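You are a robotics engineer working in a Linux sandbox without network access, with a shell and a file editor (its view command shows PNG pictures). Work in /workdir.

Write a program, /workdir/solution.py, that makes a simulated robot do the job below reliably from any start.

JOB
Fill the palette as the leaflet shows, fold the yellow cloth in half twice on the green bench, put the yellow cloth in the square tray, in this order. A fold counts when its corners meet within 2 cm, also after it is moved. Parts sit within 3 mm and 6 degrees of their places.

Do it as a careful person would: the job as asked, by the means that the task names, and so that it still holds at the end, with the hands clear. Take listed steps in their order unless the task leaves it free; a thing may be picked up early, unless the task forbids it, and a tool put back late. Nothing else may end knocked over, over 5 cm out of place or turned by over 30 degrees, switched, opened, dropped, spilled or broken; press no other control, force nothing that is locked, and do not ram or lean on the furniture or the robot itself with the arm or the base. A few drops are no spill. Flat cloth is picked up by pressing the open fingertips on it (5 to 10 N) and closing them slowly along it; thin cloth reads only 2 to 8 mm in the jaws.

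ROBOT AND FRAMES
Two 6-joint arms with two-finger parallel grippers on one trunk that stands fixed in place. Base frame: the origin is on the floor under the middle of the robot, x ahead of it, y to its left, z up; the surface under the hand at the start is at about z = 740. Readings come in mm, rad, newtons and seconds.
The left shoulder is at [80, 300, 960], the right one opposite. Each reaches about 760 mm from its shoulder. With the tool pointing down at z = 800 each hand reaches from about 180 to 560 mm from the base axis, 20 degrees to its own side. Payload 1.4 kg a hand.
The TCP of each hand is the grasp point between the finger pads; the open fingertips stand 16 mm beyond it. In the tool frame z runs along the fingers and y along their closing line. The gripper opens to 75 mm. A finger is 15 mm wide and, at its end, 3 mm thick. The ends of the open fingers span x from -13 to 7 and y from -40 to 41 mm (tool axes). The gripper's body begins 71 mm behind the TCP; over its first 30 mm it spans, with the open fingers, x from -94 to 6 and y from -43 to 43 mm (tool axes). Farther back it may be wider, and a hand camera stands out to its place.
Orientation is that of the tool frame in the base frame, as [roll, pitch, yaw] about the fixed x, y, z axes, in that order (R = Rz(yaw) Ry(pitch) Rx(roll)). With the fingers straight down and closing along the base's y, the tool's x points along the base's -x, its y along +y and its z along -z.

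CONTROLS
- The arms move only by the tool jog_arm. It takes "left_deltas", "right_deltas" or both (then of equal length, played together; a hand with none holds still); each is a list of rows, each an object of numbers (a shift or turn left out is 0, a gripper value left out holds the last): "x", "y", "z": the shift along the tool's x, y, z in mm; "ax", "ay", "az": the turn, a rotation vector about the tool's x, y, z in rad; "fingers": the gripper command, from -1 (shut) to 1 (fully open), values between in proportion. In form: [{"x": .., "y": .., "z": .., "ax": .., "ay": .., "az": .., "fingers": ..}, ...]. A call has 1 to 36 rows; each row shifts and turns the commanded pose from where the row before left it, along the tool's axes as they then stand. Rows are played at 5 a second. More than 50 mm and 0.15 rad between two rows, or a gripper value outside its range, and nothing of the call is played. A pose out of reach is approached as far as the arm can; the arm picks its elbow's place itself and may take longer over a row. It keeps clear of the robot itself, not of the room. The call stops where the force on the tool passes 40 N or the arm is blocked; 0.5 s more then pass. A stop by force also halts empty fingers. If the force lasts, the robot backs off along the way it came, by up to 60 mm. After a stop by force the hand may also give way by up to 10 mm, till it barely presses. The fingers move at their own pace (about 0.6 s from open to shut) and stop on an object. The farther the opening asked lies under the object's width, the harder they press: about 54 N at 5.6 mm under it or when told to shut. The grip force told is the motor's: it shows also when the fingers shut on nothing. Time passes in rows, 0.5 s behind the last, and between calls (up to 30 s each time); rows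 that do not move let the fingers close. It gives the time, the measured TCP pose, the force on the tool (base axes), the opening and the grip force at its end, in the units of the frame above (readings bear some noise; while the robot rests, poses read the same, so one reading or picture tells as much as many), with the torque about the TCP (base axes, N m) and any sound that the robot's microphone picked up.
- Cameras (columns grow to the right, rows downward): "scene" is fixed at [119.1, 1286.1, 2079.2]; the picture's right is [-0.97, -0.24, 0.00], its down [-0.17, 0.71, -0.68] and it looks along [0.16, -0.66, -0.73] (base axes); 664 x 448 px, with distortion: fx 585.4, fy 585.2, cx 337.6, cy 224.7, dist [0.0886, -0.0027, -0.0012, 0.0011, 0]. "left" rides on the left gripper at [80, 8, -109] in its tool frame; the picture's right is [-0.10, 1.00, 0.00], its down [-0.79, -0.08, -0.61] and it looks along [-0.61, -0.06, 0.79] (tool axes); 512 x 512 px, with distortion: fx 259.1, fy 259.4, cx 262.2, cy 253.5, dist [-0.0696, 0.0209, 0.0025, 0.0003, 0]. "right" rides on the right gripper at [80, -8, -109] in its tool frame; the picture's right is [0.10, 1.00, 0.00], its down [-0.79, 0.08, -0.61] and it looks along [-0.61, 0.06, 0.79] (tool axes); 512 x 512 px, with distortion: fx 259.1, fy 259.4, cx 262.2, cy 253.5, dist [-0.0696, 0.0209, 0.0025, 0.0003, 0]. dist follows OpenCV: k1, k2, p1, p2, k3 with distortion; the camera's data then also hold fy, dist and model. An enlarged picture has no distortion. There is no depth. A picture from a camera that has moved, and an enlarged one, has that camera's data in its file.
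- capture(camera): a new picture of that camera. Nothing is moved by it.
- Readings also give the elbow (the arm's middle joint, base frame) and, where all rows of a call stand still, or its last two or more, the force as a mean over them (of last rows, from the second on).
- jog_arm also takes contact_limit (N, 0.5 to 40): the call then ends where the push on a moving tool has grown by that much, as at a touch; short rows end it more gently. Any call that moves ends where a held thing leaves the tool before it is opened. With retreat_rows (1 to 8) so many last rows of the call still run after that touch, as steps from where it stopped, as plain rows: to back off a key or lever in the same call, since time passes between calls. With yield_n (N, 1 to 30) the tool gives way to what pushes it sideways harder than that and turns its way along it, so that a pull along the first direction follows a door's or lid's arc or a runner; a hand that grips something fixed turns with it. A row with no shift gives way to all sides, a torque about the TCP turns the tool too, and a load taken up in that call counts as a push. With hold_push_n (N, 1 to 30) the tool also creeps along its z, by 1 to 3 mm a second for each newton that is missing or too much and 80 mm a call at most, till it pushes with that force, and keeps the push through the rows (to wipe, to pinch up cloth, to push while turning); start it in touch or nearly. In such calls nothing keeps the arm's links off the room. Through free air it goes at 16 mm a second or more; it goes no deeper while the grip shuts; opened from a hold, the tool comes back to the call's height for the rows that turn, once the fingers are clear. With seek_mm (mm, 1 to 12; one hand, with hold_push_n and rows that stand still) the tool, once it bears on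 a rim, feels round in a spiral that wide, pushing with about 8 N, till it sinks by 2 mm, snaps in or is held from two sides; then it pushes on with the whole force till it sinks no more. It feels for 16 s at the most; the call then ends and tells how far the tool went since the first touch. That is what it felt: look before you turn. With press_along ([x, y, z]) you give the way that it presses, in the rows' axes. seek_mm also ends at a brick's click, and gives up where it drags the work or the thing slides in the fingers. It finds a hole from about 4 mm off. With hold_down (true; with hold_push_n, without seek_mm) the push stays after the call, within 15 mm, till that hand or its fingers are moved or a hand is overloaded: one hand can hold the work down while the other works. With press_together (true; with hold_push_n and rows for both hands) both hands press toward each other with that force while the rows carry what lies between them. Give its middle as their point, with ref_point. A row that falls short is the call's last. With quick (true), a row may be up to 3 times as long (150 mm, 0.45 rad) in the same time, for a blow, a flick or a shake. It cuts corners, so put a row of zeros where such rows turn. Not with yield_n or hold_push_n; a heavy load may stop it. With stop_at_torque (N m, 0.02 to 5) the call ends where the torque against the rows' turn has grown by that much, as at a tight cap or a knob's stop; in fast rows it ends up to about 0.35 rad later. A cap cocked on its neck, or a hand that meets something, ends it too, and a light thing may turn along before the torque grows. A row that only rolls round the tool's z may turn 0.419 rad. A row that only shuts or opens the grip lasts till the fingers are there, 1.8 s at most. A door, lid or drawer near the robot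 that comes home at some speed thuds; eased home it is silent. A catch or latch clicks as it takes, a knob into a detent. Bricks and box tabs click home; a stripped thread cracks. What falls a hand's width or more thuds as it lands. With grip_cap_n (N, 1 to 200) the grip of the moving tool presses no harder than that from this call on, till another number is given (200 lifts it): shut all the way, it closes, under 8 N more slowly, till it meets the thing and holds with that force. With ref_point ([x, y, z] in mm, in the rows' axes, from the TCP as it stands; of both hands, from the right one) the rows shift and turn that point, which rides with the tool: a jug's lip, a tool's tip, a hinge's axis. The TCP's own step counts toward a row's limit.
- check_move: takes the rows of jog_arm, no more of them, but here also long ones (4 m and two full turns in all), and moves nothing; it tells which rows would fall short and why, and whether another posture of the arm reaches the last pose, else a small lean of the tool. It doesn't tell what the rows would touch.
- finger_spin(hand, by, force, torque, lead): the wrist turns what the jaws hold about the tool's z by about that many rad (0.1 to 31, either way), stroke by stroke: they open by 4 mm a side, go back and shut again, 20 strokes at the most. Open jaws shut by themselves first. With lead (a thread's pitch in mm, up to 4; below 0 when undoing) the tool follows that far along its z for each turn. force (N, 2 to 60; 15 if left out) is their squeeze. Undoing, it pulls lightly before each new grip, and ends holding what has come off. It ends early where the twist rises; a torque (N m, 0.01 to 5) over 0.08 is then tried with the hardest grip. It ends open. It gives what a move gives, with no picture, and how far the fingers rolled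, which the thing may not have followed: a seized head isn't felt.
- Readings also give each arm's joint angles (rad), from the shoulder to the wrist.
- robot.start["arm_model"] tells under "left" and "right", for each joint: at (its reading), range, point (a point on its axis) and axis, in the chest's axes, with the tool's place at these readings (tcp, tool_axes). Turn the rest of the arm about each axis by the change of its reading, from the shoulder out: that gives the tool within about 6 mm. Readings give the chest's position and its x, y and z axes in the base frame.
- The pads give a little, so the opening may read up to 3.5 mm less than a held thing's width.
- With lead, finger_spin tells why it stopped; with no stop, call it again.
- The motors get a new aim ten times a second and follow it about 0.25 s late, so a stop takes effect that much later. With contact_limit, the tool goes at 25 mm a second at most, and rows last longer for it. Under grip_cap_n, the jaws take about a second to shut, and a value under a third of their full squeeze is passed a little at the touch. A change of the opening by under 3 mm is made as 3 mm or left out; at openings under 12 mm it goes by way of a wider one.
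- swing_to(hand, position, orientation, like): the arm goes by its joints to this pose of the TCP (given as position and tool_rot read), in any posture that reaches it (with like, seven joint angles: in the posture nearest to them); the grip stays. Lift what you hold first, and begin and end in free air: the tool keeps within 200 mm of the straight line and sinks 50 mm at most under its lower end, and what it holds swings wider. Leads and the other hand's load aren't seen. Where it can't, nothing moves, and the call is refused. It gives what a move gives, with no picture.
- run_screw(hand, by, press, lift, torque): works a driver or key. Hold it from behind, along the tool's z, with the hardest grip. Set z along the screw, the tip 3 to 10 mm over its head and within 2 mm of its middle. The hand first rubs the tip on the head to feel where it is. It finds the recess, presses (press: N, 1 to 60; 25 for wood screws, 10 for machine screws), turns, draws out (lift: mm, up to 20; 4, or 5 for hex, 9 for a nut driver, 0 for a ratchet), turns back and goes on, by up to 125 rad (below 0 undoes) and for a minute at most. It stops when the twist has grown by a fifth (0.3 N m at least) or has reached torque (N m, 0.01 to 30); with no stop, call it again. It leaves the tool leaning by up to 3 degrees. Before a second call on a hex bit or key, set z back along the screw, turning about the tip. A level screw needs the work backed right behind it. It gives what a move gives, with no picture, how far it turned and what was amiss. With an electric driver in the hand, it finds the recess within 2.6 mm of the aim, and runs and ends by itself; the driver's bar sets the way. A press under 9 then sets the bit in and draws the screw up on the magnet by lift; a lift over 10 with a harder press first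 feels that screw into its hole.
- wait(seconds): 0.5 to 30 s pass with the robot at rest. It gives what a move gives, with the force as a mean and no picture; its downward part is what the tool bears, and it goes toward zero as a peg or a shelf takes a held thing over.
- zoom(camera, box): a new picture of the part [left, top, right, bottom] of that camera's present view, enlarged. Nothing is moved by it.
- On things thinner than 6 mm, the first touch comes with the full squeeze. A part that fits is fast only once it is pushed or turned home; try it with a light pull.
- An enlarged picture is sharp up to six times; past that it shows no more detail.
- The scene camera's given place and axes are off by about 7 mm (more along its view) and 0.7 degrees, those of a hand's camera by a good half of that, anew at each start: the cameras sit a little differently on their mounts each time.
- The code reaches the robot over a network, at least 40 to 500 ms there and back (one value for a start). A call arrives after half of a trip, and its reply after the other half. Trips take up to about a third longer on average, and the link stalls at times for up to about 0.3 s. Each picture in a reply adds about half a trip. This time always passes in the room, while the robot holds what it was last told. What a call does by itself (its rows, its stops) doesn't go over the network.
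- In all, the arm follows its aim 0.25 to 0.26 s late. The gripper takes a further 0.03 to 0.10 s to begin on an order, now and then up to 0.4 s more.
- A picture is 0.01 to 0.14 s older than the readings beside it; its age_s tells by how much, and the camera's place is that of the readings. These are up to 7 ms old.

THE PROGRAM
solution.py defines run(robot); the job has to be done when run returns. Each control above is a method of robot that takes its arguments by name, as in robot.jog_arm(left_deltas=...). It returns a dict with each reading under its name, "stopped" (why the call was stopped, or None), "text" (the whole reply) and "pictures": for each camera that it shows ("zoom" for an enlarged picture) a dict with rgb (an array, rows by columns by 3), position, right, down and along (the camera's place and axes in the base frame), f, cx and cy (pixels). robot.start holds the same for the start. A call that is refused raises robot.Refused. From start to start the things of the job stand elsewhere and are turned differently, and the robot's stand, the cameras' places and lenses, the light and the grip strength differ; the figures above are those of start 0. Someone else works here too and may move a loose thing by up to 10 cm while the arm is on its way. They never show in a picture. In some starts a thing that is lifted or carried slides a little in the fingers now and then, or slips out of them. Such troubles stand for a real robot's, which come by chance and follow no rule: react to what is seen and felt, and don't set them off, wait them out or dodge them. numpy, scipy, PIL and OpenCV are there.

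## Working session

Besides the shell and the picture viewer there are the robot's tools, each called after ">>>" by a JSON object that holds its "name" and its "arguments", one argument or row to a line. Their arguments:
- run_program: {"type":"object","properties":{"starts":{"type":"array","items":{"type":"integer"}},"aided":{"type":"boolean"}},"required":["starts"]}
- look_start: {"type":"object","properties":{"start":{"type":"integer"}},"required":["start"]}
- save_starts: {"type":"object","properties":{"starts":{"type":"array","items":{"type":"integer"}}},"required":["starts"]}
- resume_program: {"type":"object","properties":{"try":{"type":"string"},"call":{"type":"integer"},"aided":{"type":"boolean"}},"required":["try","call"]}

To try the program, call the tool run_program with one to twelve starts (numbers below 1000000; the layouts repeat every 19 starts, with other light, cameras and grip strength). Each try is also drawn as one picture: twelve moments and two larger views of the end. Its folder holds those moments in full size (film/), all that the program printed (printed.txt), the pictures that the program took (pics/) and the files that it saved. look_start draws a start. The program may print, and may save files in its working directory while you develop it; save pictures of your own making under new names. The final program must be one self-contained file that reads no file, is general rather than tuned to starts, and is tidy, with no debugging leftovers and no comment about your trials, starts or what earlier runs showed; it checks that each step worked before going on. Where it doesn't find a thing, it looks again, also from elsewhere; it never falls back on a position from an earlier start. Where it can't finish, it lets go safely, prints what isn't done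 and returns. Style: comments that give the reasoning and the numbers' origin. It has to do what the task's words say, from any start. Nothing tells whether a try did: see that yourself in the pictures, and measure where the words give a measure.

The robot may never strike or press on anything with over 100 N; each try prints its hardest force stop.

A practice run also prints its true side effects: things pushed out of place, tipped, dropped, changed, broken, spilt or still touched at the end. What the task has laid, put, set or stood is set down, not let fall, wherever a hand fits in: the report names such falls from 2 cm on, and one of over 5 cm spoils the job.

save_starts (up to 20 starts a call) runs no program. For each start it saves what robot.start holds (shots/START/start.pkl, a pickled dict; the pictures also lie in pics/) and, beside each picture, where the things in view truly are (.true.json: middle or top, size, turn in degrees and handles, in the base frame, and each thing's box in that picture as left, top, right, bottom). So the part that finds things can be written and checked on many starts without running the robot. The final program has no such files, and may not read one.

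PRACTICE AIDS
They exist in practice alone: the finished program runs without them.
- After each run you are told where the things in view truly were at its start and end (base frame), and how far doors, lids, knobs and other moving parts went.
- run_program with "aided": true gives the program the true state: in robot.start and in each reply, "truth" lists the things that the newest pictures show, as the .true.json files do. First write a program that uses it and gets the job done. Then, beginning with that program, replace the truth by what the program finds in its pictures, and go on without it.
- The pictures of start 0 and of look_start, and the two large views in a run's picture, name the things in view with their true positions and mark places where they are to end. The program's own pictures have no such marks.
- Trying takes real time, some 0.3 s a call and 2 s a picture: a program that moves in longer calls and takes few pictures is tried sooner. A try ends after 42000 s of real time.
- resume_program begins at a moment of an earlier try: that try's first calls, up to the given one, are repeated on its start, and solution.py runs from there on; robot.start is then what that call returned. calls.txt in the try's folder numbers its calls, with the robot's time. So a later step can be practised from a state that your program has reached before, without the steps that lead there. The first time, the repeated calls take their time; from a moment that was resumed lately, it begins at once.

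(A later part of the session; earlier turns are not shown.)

View /workdir/v/a.png

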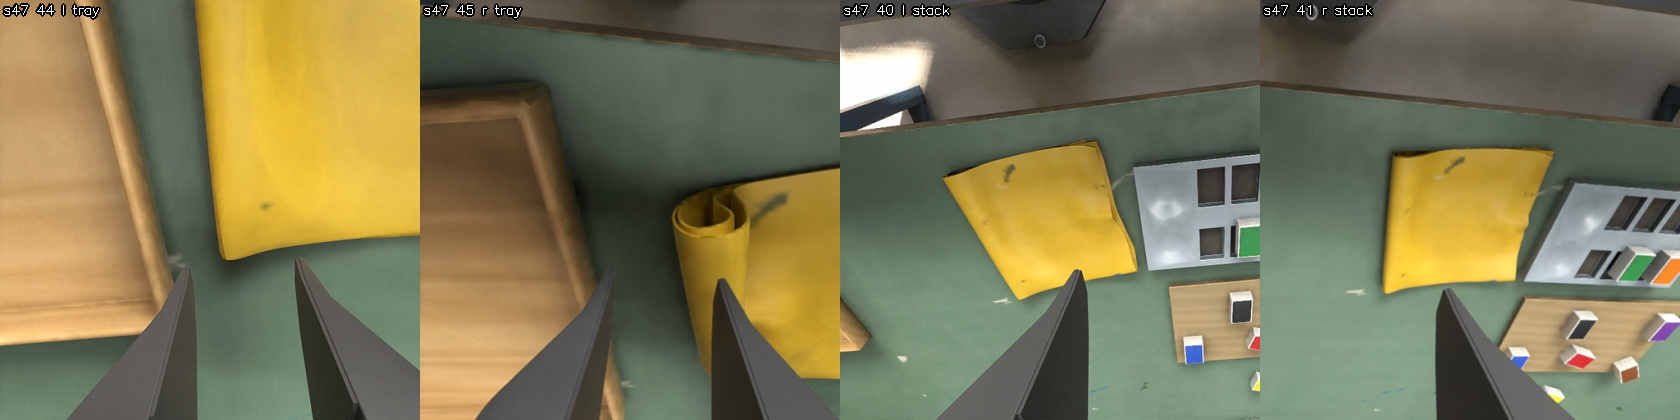

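```bash
cd /workdir; wc -l src/*.py; cat src/70_fold.py
```

```text
   357 src/10_base.py
   163 src/20_view.py
   246 src/30_calib.py
   239 src/35_bench.py
   225 src/40_pans.py
   319 src/45_fill.py
    49 src/50_tray.py
   188 src/60_clothsee.py
   591 src/70_fold.py
  2377 total


# ------------------------------------------------------------------ spreading and folding the cloth

PRESS = 7.0   # N, within the 5 to 10 that flat cloth needs
BEYOND = 6.0  # the outer finger stands on the bench this far beyond the cloth, and ploughs its rim into the jaws
ASIDE = 25.0  # an edge is held this far from its corner
FLAP = {"left": 29.0, "right": 23.0}  # so much cloth lies ahead of the jaws once it has unrolled from them
STAGGER = 4.0  # the top layer is laid this far to the left, for in the second fold it has the shorter way
LAYER = 1.0   # the cloth's thickness under a finger
ONE_LAYER = 2.85  # a loop of one layer reads 1.6 to 2.8 mm in the jaws
PARTINGS = np.array([level(angle) for angle in np.pi / 2 + 0.15 * np.arange(-8, 9)])
# More lean toward the other hand, and lean away from the robot.
EASINGS = sorted(((lean, out) for lean in np.arange(-5, 8) / 10 for out in np.arange(10) / 10), key=lambda easing: abs(easing[0]) + easing[1])


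def extents(arm, T):
    """How far a hand, its wrist and its shoulder reach toward the other arm's side, for each of the PARTINGS."""
    wrist = apply(arm.read_of(T), -WRIST_TO_TCP)
    along = arm.side * np.vstack([apply(T, hand_points(42)), wrist, arm.base]) @ PARTINGS.T
    along[-2:] -= 75  # with a gap of 35 mm, the wrists stay 10 mm farther apart than the robot demands
    return -along.min(0)


class Hold:
    """Where the fingertips are to stand at an end of the cloth, and along which heading the jaws close there."""

    def __init__(self, end, turn):
        """At a flat corner they plough the edge that leaves its diagonal at `turn`; anything else they take from both sides."""
        self.end = end
        self.lean = self.floor = None  # the hand's lean, and the fingertips' height as read on the bench
        if end.flat:
            self.opening, self.aside, self.across, self.along = 36.0, ASIDE, heading(end.inward) - turn, level(heading(end.inward) + turn)
        else:
            self.opening, self.aside, self.across, self.along = 44.0, 13.0, heading(end.inward) + np.pi / 2, end.inward
        self.tips = end.point + self.along * self.aside + level(self.across) * (self.opening / 2 - BEYOND) * end.flat

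    def moved_by(self, view):
        """How far from its place a picture from close by shows the end; None if it isn't there."""
        end = self.end
        last = outermost(view, end.point + UP * end.height, -end.inward, 32)
        if last is not None and not end.flat:
            places = yellow_near(view, last, 36) - last
            aside = places[places @ end.inward < 17] @ level(self.across)
            last = last + level(self.across) * (aside.min() + aside.max()) / 2
            self.opening = np.clip(np.ptp(aside) + 14, 34, 56)
        return None if last is None else at_height(last - end.point, 0)


class TopHold(Hold):
    """A hold on the top layer alone, well behind a near corner of the doubled cloth."""

    def __init__(self, corner, along, onward):
        self.end, self.along, self.across = End(corner, onward, 0), along, heading(onward)
        self.opening, self.tips = 36.0, corner + along * 30 + onward * 50

    def moved_by(self, view):
        return np.zeros(3)


class Folder:
    """Spreads the cloth between palette and tray, folds it twice and lays it in the tray."""

    def __init__(self, rig, palette):
        self.rig, self.palette = rig, palette
        self.bench = self.tray = self.tray_home = self.cloth = None
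        self.place = None  # the middle of the spread cloth
        self.hem = None    # the x of the folded cloth's near edge
        self.line = None   # the y midway between the hands that hold it
        self.holds = {}
        self.used = []     # places where the jaws have just let go of the cloth
        self.far_next = False

    # ---- making room

    def make_room(self):
        """Chooses where the cloth is to lie, and slides the tray to the right of that place."""
        for _ in range(3):
            bench = self.bench = survey(self.rig, self.palette)
            self.tray = find_tray(bench.views)
            self.tray_home = self.tray if self.tray_home is None else self.tray_home
            points = bench.grid.points(BENCH)
            self.hem = max(bench.near + 35, 285)  # nearer than that, a hand's camera meets the robot
            x, y = points[..., 0], points[..., 1]
            off_tray = np.abs(apply(inverse(self.tray), points)[..., :2]).max(2) > TRAY_HALF + 25
            board = ndimage.binary_opening(bench.wood & off_tray & (bench.to_cloth > 12), iterations=4)
            left_end = y[(bench.palette | board) & (x > 240) & (x < self.hem + SIDE) & (y > 0)].min(initial=400)
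            # The tray's middle stays 50 mm from the bench's end, which pictures show up to 15 mm too far out.
            last, apart = bench.right_end + 65, TRAY_HALF + 75 + SIDE / 2
            middle = min(left_end - SIDE / 2 - 10, 65)
            # Where the leaflet stands close, the open cloth has to lie nearer than the folded one.
            far = bench.far[abs(y[:, 0] - middle) < SIDE / 2].min()
            self.place = np.array([np.clip(far - SIDE - 10, max(bench.near + 35, 245), self.hem) + SIDE / 2, middle, BENCH])
            goal = pose([self.hem + 86, max(last, min(middle - apart, self.tray[1, 3])), TRAY_FLOOR])
            note('room', self.place, 'tray', self.tray[:3, 3], round(heading(self.tray[:3, 0]), 2), 'goal', goal[:3, 3], 'true', TRUTH['square tray']['centre'], 'end', round(bench.right_end))  #dev
            if norm(goal[:3, 3] - self.tray[:3, 3]) < 20 and abs(heading(self.tray[:3, 0])) < 0.12:
                return
            slide_tray(self.rig, bench, self.tray, goal)
        raise Disturbed("the tray doesn't make way")

    # ---- taking hold

    def ways_to(self, arm, hold):
        """The poses, each with its cost, in which the fingers come down on a hold beside the palette and the tray."""
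        ways = []
        for turn in (0, 0.2, -0.2) if hold.end.flat else (0, 0.3, -0.3, 0.6, -0.6, 0.9, -0.9):
            for cost, T in stances(self.bench, arm, hold.tips, hold.across + turn):
                fingers = apply(T, finger_points(hold.opening))
                on_palette = within(*apply(inverse(self.palette), fingers).T[:2], np.add(PALETTE_HALF, 3))
                on_wall = abs(np.abs(apply(inverse(self.tray), fingers)[:, :2]).max(1) - TRAY_HALF + 3) < 8
                if not (on_palette | on_wall).any():
                    ways.append((cost + 0.9 * abs(turn), T))
        return ways

    def grips_for(self, holds):
        """The cheapest stances ({arm: pose}) for holds ({arm: Hold}) that leave a gap between the hands, or None."""
        arms, costs, poses = self.rig.arms, [], []
        tips = [holds[arm].tips if arm in holds else tips_of(arm.pose) for arm in arms]
        for arm in arms:
            # Each hand has to face the other one, or the edge between them twists.
            line = unit(tips[1] - tips[0]) * arm.side
            ways = [(cost, T) for cost, T in self.ways_to(arm, holds[arm]) if level(yaw_of(T)) @ line > -0.2] if arm in holds else [(0, arm.pose)]
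            costs.append([cost for cost, _ in ways])
            poses.append([T for _, T in ways])
        if not all(poses):
            return None
        reach = [np.array([extents(arm, T) for T in each]) for arm, each in zip(arms, poses)]
        cost = np.add.outer(*costs)
        cost[(reach[0][:, None] + reach[1][None]).min(2) > -35] = np.inf
        best = np.unravel_index(cost.argmin(), cost.shape)
        return {arm: each[index] for arm, each, index in zip(arms, poses, best) if arm in holds} if cost[best] < np.inf else None

    def pairs(self):
        """Pairs of ends, the likeliest neighbouring corners first: (holds, 1 if the cloth lies on the robot's side of them, else -1)."""
        cloth, pairs = self.cloth, []
        ends = cloth.ends()
        for left, right in ((a, b) for a in ends for b in ends if a.point[1] > b.point[1] + 60):
            line = right.point - left.point
            beyond = np.mean((cloth.points - left.point) @ np.cross(UP, line) > 0)
            # Neighbours are at most a side apart, and have most of the cloth on one side of their line.
            cost = 3.5 * max(0, min(beyond, 1 - beyond) - 0.2) + 4 * (norm(line) > SIDE + 25) - norm(line) / 180
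            cost += 1.2 * max(0, abs(heading(line) + np.pi / 2) - 0.4)
            # A pleat or twist that was held only falls out when the cloth hangs from its other ends.
            cost += sum(0.9 * any(norm(end.point - point) < 70 for point in self.used) - end.merit for end in (left, right))
            way = 1 if beyond < 0.5 else -1
            # Laid down away from the robot, the cloth turns its untouched corners to the hands.
            pairs.append((cost - 0.25 * way, {self.rig.left: Hold(left, way * np.pi / 4), self.rig.right: Hold(right, -way * np.pi / 4)}, way))
        return [pair[1:] for pair in sorted(pairs, key=lambda pair: pair[0])]

    def catch(self, arm, T, hold):
        """Pinches an end of the cloth, after a close look at it, till the jaws hold it."""
        rig = self.rig
        for _ in range(3):
            rig.move(arm, above(arm, BENCH + 40, T), opening=hold.opening)
            moved = hold.moved_by(rig.look(arm, hold.end.point, 140))
            note('  sight', arm.name, hold.end.flat, hold.end.point, moved, 'true', min(own() - hold.end.point, key=norm), 'log', len(LOG) - 1)  #dev
            if moved is None:
                self.used.append(hold.end.point)
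                raise Disturbed("the cloth isn't where it was")
            hold.tips, hold.end.point = hold.tips + moved, hold.end.point + moved
            T = (self.grips_for({arm: hold}) or {arm: eased(arm, shifted(T, moved))})[arm]
            if norm(rot_vector(T[:3, :3].T @ arm.pose[:3, :3])) > 0.2:
                rig.move(arm, above(arm, BENCH + 40, T))
            pinch(rig, arm, T, hold.opening, PRESS)
            slid, w0 = tips_of(arm.pose) - tips_of(T), arm.width  #dev
            hold.floor, hold.aside = tips_of(arm.pose)[2], (tips_of(arm.pose) - hold.end.point) @ hold.along
            rig.play({arm: [above(arm, BENCH + 22, arm.pose)]}, step=10)
            note('  pinch', arm.name, 'slid', slid, 'w', w0, arm.width, 'lean', round(np.arccos(-T[2, 2]), 2), 'yaw', round(yaw_of(T) / DEG), 'held', min(apply(inverse(arm.pose), own()), key=norm))  #dev
            if arm.width > 1.2:
                hold.lean = np.arcsin(T[:3, 2] @ level(yaw_of(T)))
                self.holds[arm] = hold
                return
            rig.fingers([arm], 30, 2)
            rig.move(arm, above(arm, BENCH + 40, arm.pose), step=15)
            hold.tips, hold.opening = hold.tips + (level(hold.across) if hold.end.flat else hold.end.inward) * 3, hold.opening + 6
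        raise Disturbed("the jaws don't catch the cloth")

    def take(self, holds):
        """Brings the hands in from their own sides and takes the holds, the doubtful one first; tells whether they get at them."""
        grips = self.grips_for(holds)
        if grips is None:
            return False
        note('TAKE', [(a.name, bool(h.end.flat), round(float(h.end.merit), 1), int(norm(own() - h.end.point).argmin()), round(norm(own() - h.end.point).min())) for a, h in holds.items()])  #dev
        wide = {arm: arm.within_reach(shifted(T, [0, arm.side * 50, 110])) for arm, T in grips.items()}
        self.rig.move_both({arm: [above(arm), wide[arm], above(arm, BENCH + 70, T)] for arm, T in grips.items()}, opening=40)
        for arm in sorted(grips, key=lambda arm: holds[arm].end.flat):
            self.catch(arm, grips[arm], holds[arm])
        return True

    def let_go(self, arms, opening=30):
        self.rig.fingers(arms, opening, 2)
        self.rig.move_both({arm: [above(arm, tips_of(arm.pose)[2] + 45, arm.pose)] for arm in arms}, step=20)

    def put_down(self):
        """After a mishap: lowers what the hands still hold onto the middle of the bench, and lets go of it."""
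        rig = self.rig
        holding = [arm for arm in rig.arms if arm.opening == 0 and arm.width > 0.3 and tips_of(arm.pose)[2] > BENCH + 60]
        if holding:
            half = np.clip(self.span() / 2, 120, 135) if len(holding) == 2 else 0
            if len(holding) == 1:
                rig.fingers([rig.other(holding[0])], 30, 2)
                step_aside(rig, rig.other(holding[0]), 150)
            rig.play({arm: [arm.within_reach(leaning(arm, self.place + [x, arm.side * half, up], -arm.side * (np.pi / 2 if half else 0), 0.03))
                            for x, up in ((-100, 240), (60, 25))] for arm in holding}, step=30)
        rig.fingers(rig.arms, 30, 2)
        for arm in sorted(rig.arms, key=lambda arm: -tips_of(arm.pose)[2]):
            step_aside(rig, arm, 50)

    def span(self):
        return norm(tips_of(self.rig.left.pose) - tips_of(self.rig.right.pose))

    def offset(self):
        """How far the middle of the held edge lies to the left of the point midway between the hands."""
        return sum(arm.side * hold.aside for arm, hold in self.holds.items()) / 2

    def holding(self, arm, tips, along=0.0):
        """A hand's pose with the cloth between it and the other one; the held edge is square to the heading `along`."""
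        for more, out in EASINGS:
            T = on_tips(tips, rot_y(-out) @ hand_down(along - arm.side * np.pi / 2, max(self.holds[arm].lean, 0.1) + more))
            if self.bench.allows(arm, T, BENCH + 38, 0.05, 0) and extents(arm, T)[len(PARTINGS) // 2] + arm.side * self.line < -17:
                return T
        raise Disturbed("the cloth's place is out of reach")

    def carry(self, half, *stations, step=25, **options):
        """Both hands go through stations (x, height over the bench), `half` to each side of the line."""
        self.rig.move_both({arm: [self.holding(arm, np.array([x, self.line + arm.side * half, BENCH + up])) for x, up in stations]
                            for arm in self.rig.arms}, step=step, loaded=True, **options)
        if min(arm.width for arm in self.rig.arms) < 0.3:
            raise Disturbed("the cloth slipped out of a hand")

    def hang(self, x):
        """Lifts the cloth clear of the bench and draws its held edge out; gives half the distance between the hands."""
        rig, holds = self.rig, self.holds.values()
        self.line = self.place[1] - self.offset()
        # Between two flat corners the edge's length is known, and it needn't be pulled taut.
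        most = SIDE / 2 + (3 - np.mean([hold.aside for hold in holds])) * all(hold.end.flat for hold in holds)
        half = np.clip(self.span() / 2 - 8, 80, most)
        middle = np.mean([tips_of(arm.pose) for arm in rig.arms], axis=0)
< truncated lines 250-376 >
...   if corners is None:
            return None
        line = corners[arms[0]] - corners[arms[1]]
        if abs(norm(line) - SIDE) > 18 or abs(line[0]) > 55:
            note('  bad hem', line)  #dev
            return None
        # Cloth doesn't slide on cloth, so the fold has to roll to its place while the upper half is still in the air.
        self.over_hem(corners, half, (60, 98), (40, 74))
        report('  near')  #dev
        return self.sight_hem(corners, 36) or corners

    def let_unroll(self, poses, way):
        """Lets go of borders with the fingers pointing ahead, so that their loops open before their rims touch down."""
        rig = self.rig
        poses = {arm: pitched(T, -way, 0.6) for arm, T in poses.items()}
        rig.move_both({arm: [T] for arm, T in poses.items()}, step=12)
        rig.settle(poses, 2, 2)
        report('  over'); note('   tips', [tips_of(arm.pose) for arm in rig.arms], 'floor', [round(self.holds[a].floor) for a in rig.arms])  #dev
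        # The hind finger stands while the jaws open.
        poses = {arm: shifted(T, T[:3, 1] * np.sign(T[:3, 1] @ way) * 18) for arm, T in poses.items()}
        rig.move_both({arm: [T] for arm, T in poses.items()}, step=18, opening=40)
        rig.move_both({arm: [shifted(T, -T[:3, 2] * 30), above(arm, BENCH + 65, shifted(T, -T[:3, 2] * 30))] for arm, T in poses.items()}, step=15)

    def fold_once(self, half):
        """Lays the lower half of the hanging cloth on the bench and the upper half onto it; tells whether it could."""
        rig = self.rig
        TAG[0] = 'fold1'  #dev
        for _ in range(2):
            corners = self.lay_hem(half)
            if corners:
                break
            self.carry(half, (self.hem + 140, 200), (self.hem + 20, SIDE + 20), step=35)
            rig.wait(1.0)
        else:
            return False
        self.let_unroll(self.over_hem(corners, half, (20, 44), (9, 25), (0, 8), step=14), np.cross(UP, unit(corners[rig.left] - corners[rig.right])))
        report('DROPPED')  #dev
        self.corners = corners
        return True

    def unfold(self):
        """Takes the doubled cloth up by its top layer, and lays it out with the other edge toward the robot."""
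        frame = self.cloth.frame()
        way = unit(frame[3] - frame[0])
        if not self.take({arm: TopHold(corner, -way * arm.side, np.cross(way, UP)) for arm, corner in zip(self.rig.arms, (frame[3], frame[0]))}):
            raise Disturbed("the hands can't get at the cloth")
        self.lay_out(self.hang(self.place[0] - 100), 1)

    # ---- the second fold, and the tray

    def sideways(self, arm, tips, way, pitch=0.0, lean=0.0):
        """A hand's pose with the jaws closing along `way`, and pitched toward it; more, or leant outward, where the reach needs it."""
        for more, out in EASINGS:
            T = pitched(on_tips(tips, hand_down(heading(way) - np.pi / 2, lean + out)), way, pitch + arm.side * more)
            if more >= 0 and self.bench.allows(arm, T, BENCH + 33, 0.05, 24):
                return T
        raise Disturbed("a point is out of reach")

    def ploughing(self, arm, rim, way, opening, lean=0.0, yaw=0.0):
        """The level stance from which a hand ploughs a rim; it is turned, and at last leant, where the reach needs it."""
        for more, turn in sorted(((more, turn) for more in np.arange(14) / 20 for turn in np.arange(-5, 5) / 10), key=lambda each: each[0] + 0.4 * abs(each[1])):
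            closing = level(heading(way) + yaw + turn)
            T = on_tips(rim + closing * (opening / 2 - BEYOND - 4 * abs(yaw + turn)), hand_down(heading(closing) - np.pi / 2, lean + more))
            stroke = [pitched(shifted(T, closing * go + UP * up), -closing, tilt) for go, up, tilt in ((0, -8, 0.05), (0, 14, 0.05), (opening / 3, 0, 0.17))]
            if all(self.bench.allows(arm, each, BENCH + 10, 0.03, opening) for each in stroke):
                return T
        raise Disturbed("the cloth's rim is out of reach")

    def plough(self, arm, corner, along, way, opening, layers, least, **stance):
        """Takes all layers at the cloth's right edge, `along` it from a corner, till the jaws read `least`; `way` points into the cloth.

        Gives the corner's place, on the flat cloth, from the line that the jaws hold.
        """
        rig = self.rig
        for _ in range(3):
            rig.move(arm, above(arm, BENCH + 45, self.ploughing(arm, corner + along, way, opening, **stance)), opening=opening)
            view = rig.look(arm, corner + along, 200)
            corner = outermost(view, corner, -unit(way + unit(along)), 65)
            rim = None if corner is None else outermost(view, corner + along, -way, 40, 8)
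            if rim is None:
                raise Disturbed("the cloth isn't where it was")
            corner = at_height(corner, BENCH)
            corner = corner + way * ((rim - corner) @ way)
            note('  rim', arm.name, 'corner', corner, 'log', len(LOG) - 1); before = own()  #dev
            T = self.ploughing(arm, corner + along, way, opening, **stance)
            # The cloth stays with the inner finger from where that comes down.
            down = pinch(rig, arm, T, opening, PRESS + 2, level(yaw_of(T) + np.pi / 2), LAYER * layers, DEV_LEAD)
            held = at_height(corner - tips_of(down) - down[:3, 1] * opening / 2, 0)
            note('  PLOUGH', arm.name, opening, 'w', arm.width, 'down', tips_of(down) - tips_of(T), 'slid', tips_of(arm.pose) - tips_of(down), 'lean', round(np.arccos(-T[2, 2]), 2), round(yaw_of(T), 2), (own() - before)[IDX].astype(int).tolist(), 'corner', held[:2], 'held', DEV_HELD(arm))  #dev
            rig.play({arm: [above(arm, tips_of(arm.pose)[2] + 14, arm.pose)]}, step=10)
            if arm.width > least:
                return held
            self.let_go([arm])
            opening += 4
        raise Disturbed("the jaws don't catch the cloth")

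    def sight_corner(self, arm, guess, way, onward, reach):
        """Where a corner of the cloth would lie if it were flat, from its two edges; these run back from it against `way` and along `onward`."""
        view = self.rig.look(arm, guess + (onward - way) * 20, 230)
        tip = outermost(view, guess, unit(way - onward), reach)
        if tip is None:
            return None
        edges = [outermost(view, tip + along * 40, out, 35, 6) for along, out in ((-way, -onward), (onward, way))]
        note('   sight', arm.name, 'tip', tip, 'edges', edges, 'true', min(own(), key=lambda p: norm(p - tip) + p[2]), 'log', len(LOG) - 1)  #dev
        hem, side = (tip if edge is None else edge for edge in edges)
        return at_height(hem + way * ((side - hem) @ way), BENCH)

    def fold_again(self):
        """Turns the right half of the doubled cloth over onto the left half, like a page; gives the place of the corners.

        The left hand takes the two corners: it can end with its fingers pointing back along the
        page, which then slides out of them without a bend. The right hand takes the first fold's end.
        """
        rig, frame = self.rig, self.cloth.frame()
        left, right = rig.arms
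        way, lower = unit(frame[2] + frame[3] - frame[0] - frame[1]), frame[3]
        far = np.cross(way, UP)
        rig.move_both({left: [above(left), self.sideways(left, frame[0] + way * 60 + far * 30 + UP * 110, way)],
                       right: [above(right), self.sideways(right, frame[1] - way * 130 + UP * 110, way, 0, -0.3)]}, opening=40)
        corner = self.plough(left, frame[0], far * DEV_ALONG, way, DEV_BITE, 2, 1.5)
        starts = {left: at_height(tips_of(left.pose), BENCH)}
        rig.move(left, self.sideways(left, starts[left] + way * 8 + UP * 28, way, 0.15), step=12)
        report('  lifted'); note('   held', DEV_HELD(left)); rig.look(left, starts[left] + corner * 0.6, 130)  #dev
        # Pitched to the left, this hand makes room for the other one. It draws the fold's end along a little.
        rig.move(left, self.sideways(left, starts[left] + way * 30 + UP * 34, way, 0.68, 0.1), step=12)
        self.plough(right, frame[1] + (way - far) * 20, -far * 20, way, 38, 2, 1.2, lean=-0.2)
        starts[right] = at_height(tips_of(right.pose), BENCH) + far * 15
        # From the corners to each hand, once the page lies flat.
        holds = {left: way * (corner @ way + DEV_FLAP2) - far * (corner @ far - 4), right: far * DEV_SPAN - way * DEV_SHORT_R}
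        # How each hand is pitched and leant, at the start and at the end.
        turns = {left: np.array([(0.68, 0.1), (DEV_PITCH, 0.0)]), right: np.array([(-0.55, -0.2), (-0.6, 0.1)])}

        def over(short, up):
            """The hands' poses `short` of where the cloth in their jaws would end on the lower corners."""
            share = 1 - short / (SIDE - 64)
            return {arm: self.sideways(arm, start + share * (lower + holds[arm] - start) + UP * max(up, 26 * (arm is right)), way,
                                       *turns[arm][0] + share * (turns[arm][1] - turns[arm][0])) for arm, start in starts.items()}

        def go(*stations, step=22):
            rig.move_both({arm: [over(*station)[arm] for station in stations] for arm in rig.arms}, step=step)
            if min(left.width, right.width) < 1:
                raise Disturbed("the cloth slipped out of a hand")

        go((210, 60), step=15)
        report('  up'); note('   held', DEV_HELD(left))  #dev
        # The fold rolls only one way, so the page stays slack till the lower corners have been seen.
        go((170, 88), (130, 96), (95, 88))
        seen = self.sight_corner(left, lower, way, far, 50)
        report('  close'); note('   lower', lower, 'seen', seen, 'holds', holds[left][:2], 'held', DEV_HELD(left))  #dev
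        lower = lower if seen is None else seen
        go(*[(short, short + DEV_RISE) for short in (70, 50, 30)], (14, 14 + DEV_RISE / 2 + 6), (0, DEV_H2), step=14)
        rig.settle(over(0, DEV_H2), 2, 2)
        report('  over'); note('   tips', [tips_of(arm.pose) for arm in rig.arms], 'pitch %.2f %.2f' % (left.pose[:3, 2] @ way, right.pose[:3, 2] @ way)); rig.look(left, lower, 180)  #dev
        # The hind finger stands while the jaws open, and the fold's end unrolls ahead of it.
        T = right.within_reach(shifted(right.pose, right.pose[:3, 1] * 18))
        rig.move(right, T, step=9, opening=40)
        rig.move(right, right.within_reach(shifted(T, UP * 45 - way * 15)), right.within_reach(shifted(T, UP * 90 - way * 110)), step=20)
        report('  right off')  #dev
        T = shifted(left.pose, -left.pose[:3, 1] * 7)
        rig.move(left, T, step=7, opening=17)
        rig.move(left, shifted(T, way * 34 + UP * 12), shifted(T, way * 50 + UP * 50), step=10)
        report('  free'); rig.look(left, lower, 180)  #dev
        rig.move_both({left: [above(left, BENCH + 100)], right: [above(right), parked(right)]})
        return lower

    def smooth(self, arm, corner, outward):
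        """Brushes a corner that stands up down from inside, and presses the kink behind it flat."""
        rig = self.rig
        T = stance(self.bench, arm, corner - outward * 24, heading(outward))
        if T is None:
            return
        back = shifted(T, -outward * 35)
        rig.move(arm, above(arm, BENCH + 60), arm.within_reach(shifted(back, UP * 60)), opening=0)
        rig.move(arm, shifted(back, UP * 24), shifted(T, UP * 14), step=14)
        rig.send({arm: [row([0] * 3, [0] * 3, 0)] * 7}, hold_push_n=DEV_PAT, press_along=(-UP @ T[:3, :3]).tolist())
        arm.aim = arm.read
        report('  patting'); note('   tips', tips_of(arm.pose))  #dev
        rig.move(arm, above(arm, BENCH + 60, arm.pose), step=20)

    def put_in_tray(self):
        """Brings the tray up to the folded cloth, and draws the cloth over the wall by its last fold, where no corner is.

        Both ends of the fold are held: a loose end rolls along the bench, and takes the top layer with it.
        """
        rig, frame = self.rig, self.cloth.frame()
        left, right = rig.arms
        way = unit(frame[2] + frame[3] - frame[0] - frame[1])
        goal = pose(at_height((frame[0] + frame[1]) / 2 - way * (TRAY_HALF + 25), TRAY_FLOOR), rot_z(heading(way) - np.pi / 2))
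        goal[0, 3] = max(goal[0, 3], self.bench.near + TRAY_HALF - 15)
        rig.move(left, above(left), parked(left))
        slide_tray(rig, self.bench, self.tray, goal)
        self.tray = goal
        far = np.cross(way, UP)
        starts = {}
        if DEV_RIGHT_FIRST:
            rig.move_both({left: [self.sideways(left, frame[1] + way * 150 + UP * 110, way, 0.2)],
                           right: [self.sideways(right, frame[0] + far * 30 + UP * 110, way)]}, opening=40)
            self.plough(right, frame[0], far * 26, way, DEV_BITE4, 2, 2.0, yaw=-0.2)
            starts[right] = at_height(tips_of(right.pose), BENCH)
            report('  first on')  #dev
            rig.move(right, self.sideways(right, starts[right] - way * 14 + UP * 28, rot_z(-0.2) @ way, -0.95, 0.03), step=12)
            report('  pitched')  #dev
            self.plough(left, frame[1], -far * 28, way, DEV_BITE4, 2, 2.0, lean=-0.17, yaw=-0.3)
            starts[left] = at_height(tips_of(left.pose), BENCH)
        else:
            rig.move_both({left: [self.sideways(left, frame[1] - far * 30 + UP * 110, way)],
                           right: [self.sideways(right, frame[0] - way * 160 + UP * 110, way, 0, 0.15)]}, opening=40)
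            self.plough(left, frame[1], -far * 24, way, DEV_BITE4, 2, 2.0)
            starts[left] = at_height(tips_of(left.pose), BENCH)
            report('  first on')  #dev
            # Pitched to the left, this hand makes room for the other one.
            rig.move(left, self.sideways(left, starts[left] + way * 8 + UP * 22, way, 0.7, -0.15), step=12)
            report('  pitched')  #dev
            self.plough(right, frame[0], far * 26, way, DEV_BITE4, 2, 2.0, lean=0.1, yaw=-0.15)
            starts[right] = at_height(tips_of(right.pose), BENCH)
        inside = at_height(goal[:3, 3] - way * 56 - (starts[left] + starts[right]) / 2, 0)

        def go(*stations):
            rig.move_both({right: [self.sideways(right, starts[right] + share * inside + UP * up, way, -0.7 + 0.2 * share, 0.05) for share, up in stations],
                           left: [self.sideways(left, starts[left] + share * inside + UP * up, way, 0.35 + 0.2 * share, -0.1 + 0.2 * share) for share, up in stations]}, step=18)

        for tag, stations in zip(('  lifted', '  wall', '  inside', '  laid'), DEV_WAY):
            go(*stations)
            report(tag); scene_at(rig, tips_of(right.pose) + [-40, 50, -30], 330)  #dev
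        note('   tips', [tips_of(arm.pose) for arm in rig.arms], 'pitch %.2f %.2f' % (left.pose[:3, 2] @ way, right.pose[:3, 2] @ way), 'tray', self.tray[:3, 3], TRUTH['square tray']['centre'], 'w', left.width, right.width)  #dev
        self.let_go(rig.arms, 26)
        draw_back(rig)
```

```bash
cd /workdir; cat src/60_clothsee.py; cat exp/ver.py
```

```text
# ------------------------------------------------------------------ seeing the cloth

SIDE = 308.0           # of the square cloth, measured on pictures of it spread out
CLOTH_TOP = BENCH + 1.5


class Tip:
    """A point of the cloth's outline in one picture, as it would lie if it were flat on the bench."""

    def __init__(self, view, one, other):
        """`one` and `other` are the outline's points on its two sides, from the tip outward."""
        lines = []
        for side in (one[3:], other[3:]):
            middle = side.mean(0)
            along = np.linalg.svd(side - middle)[2][0]
            lines.append((middle, along * np.sign(along @ (side[-1] - side[0]))))
        (a, self.first), (b, self.second) = lines
        meet = a + self.first * np.linalg.lstsq(np.column_stack([self.first, -self.second]), b - a, rcond=None)[0][0]
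        self.blunt = norm(meet - one[0])
        self.bent = max(np.std(np.cross(side - middle, along)[:, 2]) for side, (middle, along) in zip((one[3:], other[3:]), lines))
        self.point = meet if self.blunt < 3 else one[0]
        self.inward = unit(self.first + self.second)
        self.angle = np.arccos(np.clip(self.first @ self.second, -1, 1))
        self.view = view
        # A real corner that lies flat is square, straight to 0.25 mm and sharp to 1.5 mm; the end of a fold is rounder.
        self.doubt = (abs(self.angle - np.pi / 2) / (35 * DEG) + max(0, self.bent - 0.25) / 0.5 + max(0, self.blunt - 1.5) / 1.5)


def tips_in(view, reach=22):
    """The pointed parts of the cloth's outline, each judged by `reach` mm on both sides."""
    yellow = cv2.morphologyEx(materials(view)[2].astype(np.uint8), cv2.MORPH_OPEN, np.ones((2, 2), np.uint8))
    clear = cv2.erode(view.clear_of_hand().astype(np.uint8), np.ones((5, 5), np.uint8), borderValue=0)
    tips = []
    for contour in cv2.findContours(yellow, cv2.RETR_EXTERNAL, cv2.CHAIN_APPROX_NONE)[0]:
        if cv2.contourArea(contour) < 1000:
            continue
        pixels = ndimage.gaussian_filter1d(contour[:, 0].astype(float), 1.0, axis=0, mode="wrap")
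        points = view.on_plane(pixels, CLOTH_TOP)
        run = np.r_[0, np.cumsum(norm(np.diff(points, axis=0)))]
        steps = np.arange(0, run[-1], 1.0)
        free = np.interp(steps, run, sample(clear, pixels)) > 0.99
        points = np.column_stack([np.interp(steps, run, column) for column in points.T])
        sense = np.sign(np.cross(points, np.roll(points, -1, axis=0))[:, 2].sum())
        turn = 0
        for span in (reach // 3, reach):
            back, ahead = points - np.roll(points, span, axis=0), np.roll(points, -span, axis=0) - points
            turn = turn + sense * np.arctan2(np.cross(back, ahead)[:, 2], (back * ahead).sum(1)) / 2
        peaks = (turn == ndimage.maximum_filter1d(turn, reach, mode="wrap")) & (turn > 45 * DEG)
        for index in np.flatnonzero(peaks & ndimage.minimum_filter1d(free, reach + 1, mode="wrap")):
            sides = [(index + way * np.arange(reach)) % len(points) for way in (-1, 1)]
            tips.append(Tip(view, *(points[side[free[side]]] for side in sides)))
    return tips


def crossing(sightings):
    """Where the rays (view, point on the bench) meet, and by how much they miss that place."""
    across = [np.eye(3) - np.outer(ray, ray) for ray in (unit(point - view.pose[:3, 3]) for view, point in sightings)]
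    points = [point for _, point in sightings]
    lowest = 0.003 * np.outer(UP, UP)  # a lone ray ends on the bench
    meet = np.linalg.solve(sum(across) + lowest, sum(A @ point for A, point in zip(across, points)) + lowest @ points[0])
    return meet, max(norm(A @ (meet - point)) for A, point in zip(across, points))


class Corner:
    """Where the rays to some tips meet, and how doubtful it is that a real corner lies flat there."""

    def __init__(self, tips):
        self.point, self.miss = crossing([(tip.view, tip.point) for tip in tips])
        self.height = self.point[2] - CLOTH_TOP
        self.inward = unit(sum(tip.inward for tip in tips))
        lone = len({tip.view.arm for tip in tips}) == 1
        self.doubt = np.median([tip.doubt for tip in tips]) + max(0, self.height - 6) / 15 + 0.7 * lone
        self.point[2] = BENCH


class End:
    """A place to take the cloth by: a `flat` corner, or else something pointed. Its merit tells how likely a corner is in it."""

    def __init__(self, point, inward, merit, flat=False, height=0.0):
        self.point, self.inward, self.merit, self.flat, self.height = point, inward, merit, flat, max(height, 0)


class Cloth:
    """The cloth as pictures from several places show it."""

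    grid = Grid((100, -600), (800, 600), 2.0)

    def __init__(self, views):
        grid = self.grid
        yellow, other = np.zeros((2,) + grid.shape)
        for view in views:
            mask = ndimage.binary_fill_holes(materials(view)[2])
            yellow += view.from_above(mask, grid, CLOTH_TOP)
            other += view.from_above(view.clear_of_hand(4) & ~mask, grid, CLOTH_TOP)
        self.mask = ndimage.binary_fill_holes(largest_part(ndimage.binary_opening(yellow > other + 0.4, iterations=2)))
        self.points = grid.points(BENCH)[self.mask]
        self.area = len(self.points) * grid.cell ** 2
        if self.area < 4000:
            raise Disturbed("the cloth is nowhere to be seen")
        self.middle = self.points.mean(0)
        self.whole = (yellow + other)[ndimage.binary_dilation(self.mask, iterations=2)].min() > 0.3
        to_cloth = depth_inside(~self.mask, grid.cell)
        tips = sorted((tip for view in views for tip in tips_in(view) if grid.sample(to_cloth, tip.point[None])[0] < 25), key=lambda tip: tip.doubt)
        self.corners = []
        while tips:
            same = [tips.pop(0)]
            for tip in sorted(tips, key=lambda tip: norm(tip.point - same[0].point)):
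                joined = Corner(same + [tip])
                if all(tip.view is not each.view for each in same) and tip.inward @ same[0].inward > 0.6 and joined.miss < 5 and -12 < joined.height < 50:
                    same.append(tip)
                    tips.remove(tip)
            if all(norm(Corner(same).point - corner.point) > 12 for corner in self.corners):
                self.corners.append(Corner(same))

    def frame(self):
        """The corners of the smallest rectangle round the cloth: near right, far right, far left, near left."""
        box = np.array([at_height(xy, BENCH) for xy in cv2.boxPoints(cv2.minAreaRect(self.points[:, :2].astype(np.float32)))])
        return np.array(sorted(box, key=lambda corner: heading(corner - box.mean(0))))

    def lies_as(self, length, width):
        """Whether the outline fills a rectangle of about that size; the round of a fold adds some millimetres."""
        frame = self.frame()
        sides = np.sort(norm(frame[:2] - frame[1:3]))
        return np.abs(sides - [width + 5, length + 5]).max() < 25 and self.area > 0.8 * sides.prod()

    def corner_near(self, point, within):
        return min((corner for corner in self.corners if norm(corner.point - point) < within), key=lambda corner: corner.doubt, default=None)

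    def ends(self):
        """Flat corners, the narrow lobes that the corners of a heap roll up into, and what else is pointed."""
        grid, places, ends = self.grid, self.grid.points(BENCH), []
        # A disc of 30 mm radius that is moved about in the outline gets within 13 mm of a square corner.
        core = depth_inside(self.mask, grid.cell) > 30
        beyond = (depth_inside(~core, grid.cell) - 30) * self.mask
        labels, count = ndimage.label(beyond > 4)
        for cell in ndimage.maximum_position(beyond, labels, range(1, count + 1)):
            if beyond[cell] > 15 and core.any():
                point = places[cell]
                last = places[(labels == labels[cell]) & (beyond > beyond[cell] - 15)].mean(0)
                inward = unit(min(places[core], key=lambda place: norm(place - last)) - last)
                ends.append(End(last + inward * ((point - last) @ inward), inward, min(beyond[cell], 45) / 30))
        for corner in self.corners:
            wedge = corner.point + 55 * np.array([level(heading(corner.inward) + turn) for turn in (-0.5, 0, 0.5)])
            flat = corner.doubt < 2 and grid.sample(self.mask, wedge).min() > 0.5
            merit = np.interp(corner.doubt, [0.6, 2, 6], [1.5, 0.6, 0.2]) if flat else np.interp(corner.doubt, [2, 6], [0.5, 0.2])
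            rivals = [end for end in ends if norm(end.point - corner.point) < 35]
            if all(end.merit < merit for end in rivals):
                ends = [end for end in ends if end not in rivals] + [End(corner.point, corner.inward, merit, flat, corner.height)]
        return ends


def see_cloth(rig, middle):
    """Both hands look down on the cloth, on its near part and on its far part."""
    draw_back(rig)
    for _ in range(3):
        views = []
        for x in np.clip(middle[0] + np.array([-105, 10]), [255, 300], [400, 470]):
            places = {arm: np.array([x, np.clip(middle[1], -130, 130) + arm.side * 150, 1000]) for arm in rig.arms}
            rig.move_both({arm: [leaning(arm, place, 0.0)] for arm, place in places.items()}, opening=JAW)
            views += [rig.look(arm, middle, 470) for arm in rig.arms]
        cloth = Cloth(views)
        if cloth.whole and norm(cloth.middle - middle) < 110:
            break
        middle = cloth.middle
    return cloth


def yellow_near(view, point, reach):
    """The places level with a point, and within a reach of it, at which a picture shows the nearest piece of cloth."""
    grid, z = Grid(point - reach, point + reach, 0.6), max(point[2], CLOTH_TOP)
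    places = grid.points(z)
    distance = norm(places - point)
    yellow = ndimage.binary_opening(view.from_above(materials(view)[2], grid, z) > 0.5, iterations=2) & (distance < reach)
    labels, _ = ndimage.label(yellow)
    return places[yellow & (labels == labels.flat[np.where(yellow, distance, np.inf).argmin()])]


def outermost(view, point, outward, reach, band=np.inf):
    """The cloth's last point along a direction, near a point and within a band about the line through it; or None."""
    places = yellow_near(view, point, reach)
    places = places[abs((places - point) @ np.cross(UP, outward)) < band]
    if len(places) < 50:
        return None
    along = places @ outward
    last = places[along > along.max() - 0.7].mean(0)
    return last if norm(last - point) < reach - 4 else None
def rims_in(view, yellow):
    """Mask of the thin lines and sharp steps in the cloth; stains and shadows are softer or shorter."""
    bright = view.colour[..., :2].sum(2).astype(np.float32)
    bright = bright / np.sqrt(blur(bright, 6) + 20)  # grain grows with the root of the brightness
    x, y = np.mgrid[-9:10, -9:10]
    fine, soft = np.zeros((2,) + bright.shape)
    for angle in np.arange(12) * np.pi / 12:
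        for sharp, width in ((fine, SA), (soft, 3.0)):
            across, along = (x * np.cos(angle) + y * np.sin(angle)) / width, (y * np.cos(angle) - x * np.sin(angle)) / SL
            bell = np.exp(-(across ** 2 + along ** 2) / 2)
            kernel = bell * (across ** 2 - (bell * across ** 2).sum() / bell.sum()) / bell.sum()
            np.maximum(sharp, abs(cv2.filter2D(bright, -1, kernel)), out=sharp)
    grain = np.median(fine[yellow])
    labels, count = ndimage.label(fine > K * grain + RS * ndimage.maximum_filter(soft, 5), np.ones((3, 3)))
    sizes = np.array([0] + [np.hypot(*[part.stop - part.start for part in box]) for box in ndimage.find_objects(labels)])
    DBG.update(grain=grain)
    return (sizes > SZ)[labels]
SA,SL,K,RS,SZ,WH,WL,TF,TG,SH=[float(os.environ.get(k,d)) for k,d in dict(SA=1.2,SL=3.5,K=2.0,RS=0.3,SZ=26,WH=0.42,WL=70,TF=0.3,TG=0.17,SH=0.40).items()]; DBG={}
def corner_tips(view, corner, outward):
    # The cloth tints the shadow beside it, but only faintly.
    tint = blur(view.colour[..., 0] - view.colour[..., 2], 0.8)
    yellow = materials(view)[2] & (tint > TF * ndimage.maximum_filter(tint, 9)) & (tint > TG * ndimage.maximum_filter(tint, 45))
    yellow = ndimage.binary_fill_holes(largest_part(ndimage.binary_opening(yellow, iterations=2)))
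    grid, z = Grid(corner - 100, corner + 100, 0.5), CLOTH_TOP + 4
    places = grid.points(z)
    rims = rims_in(view, yellow); DBG['rims']=rims
    cloth = view.from_above(yellow, grid, z) > 0.5
    hidden = view.from_above(view.clear_of_hand(4), grid, z) < 0.5
    smooth = cloth & (view.from_above(rims, grid, z) < 0.3)
    wedge = np.zeros((201, 201), np.uint8)
    cv2.fillConvexPoly(wedge, np.round([(100 - 2 * length * level(heading(outward) + turn))[:2] for length, turn in ((0, 0), (WL, -WH), (WL, WH))]).astype(np.int32), 1)
    fits = smooth & (cv2.filter2D((~smooth & ~hidden).astype(np.float32), -1, wedge.astype(np.float32)) < 2.5)
    if not fits.any(): return np.array([corner, corner - outward * 99])
    tip = places[fits][(places[fits] @ outward).argmax()] + outward * 1.5
    outline = max(cv2.findContours(cloth.astype(np.uint8), cv2.RETR_EXTERNAL, cv2.CHAIN_APPROX_NONE)[0], key=len)[:, 0]
    points = places[outline[:, 1], outline[:, 0]]
    share = blur(cloth, 5)[outline[:, 1], outline[:, 0]]
    seen = ~ndimage.binary_dilation(hidden, iterations=8)[outline[:, 1], outline[:, 0]] & (norm(points - corner) < 55)
    sharp = (share == ndimage.minimum_filter1d(share, 25, mode="wrap")) & (share < SH) & seen
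    return np.vstack([tip, points[seen][(points[seen] @ outward).argmax()], points[sharp]])
def corner_gap(view, corner, outward):
    pts=corner_tips(view, corner, outward); DBG['pts']=pts
    ray=unit(pts[0]-view.pose[:3,3]); pts=pts-np.outer(pts@ray,ray)
    return norm(pts[:,None]-pts).max()
```

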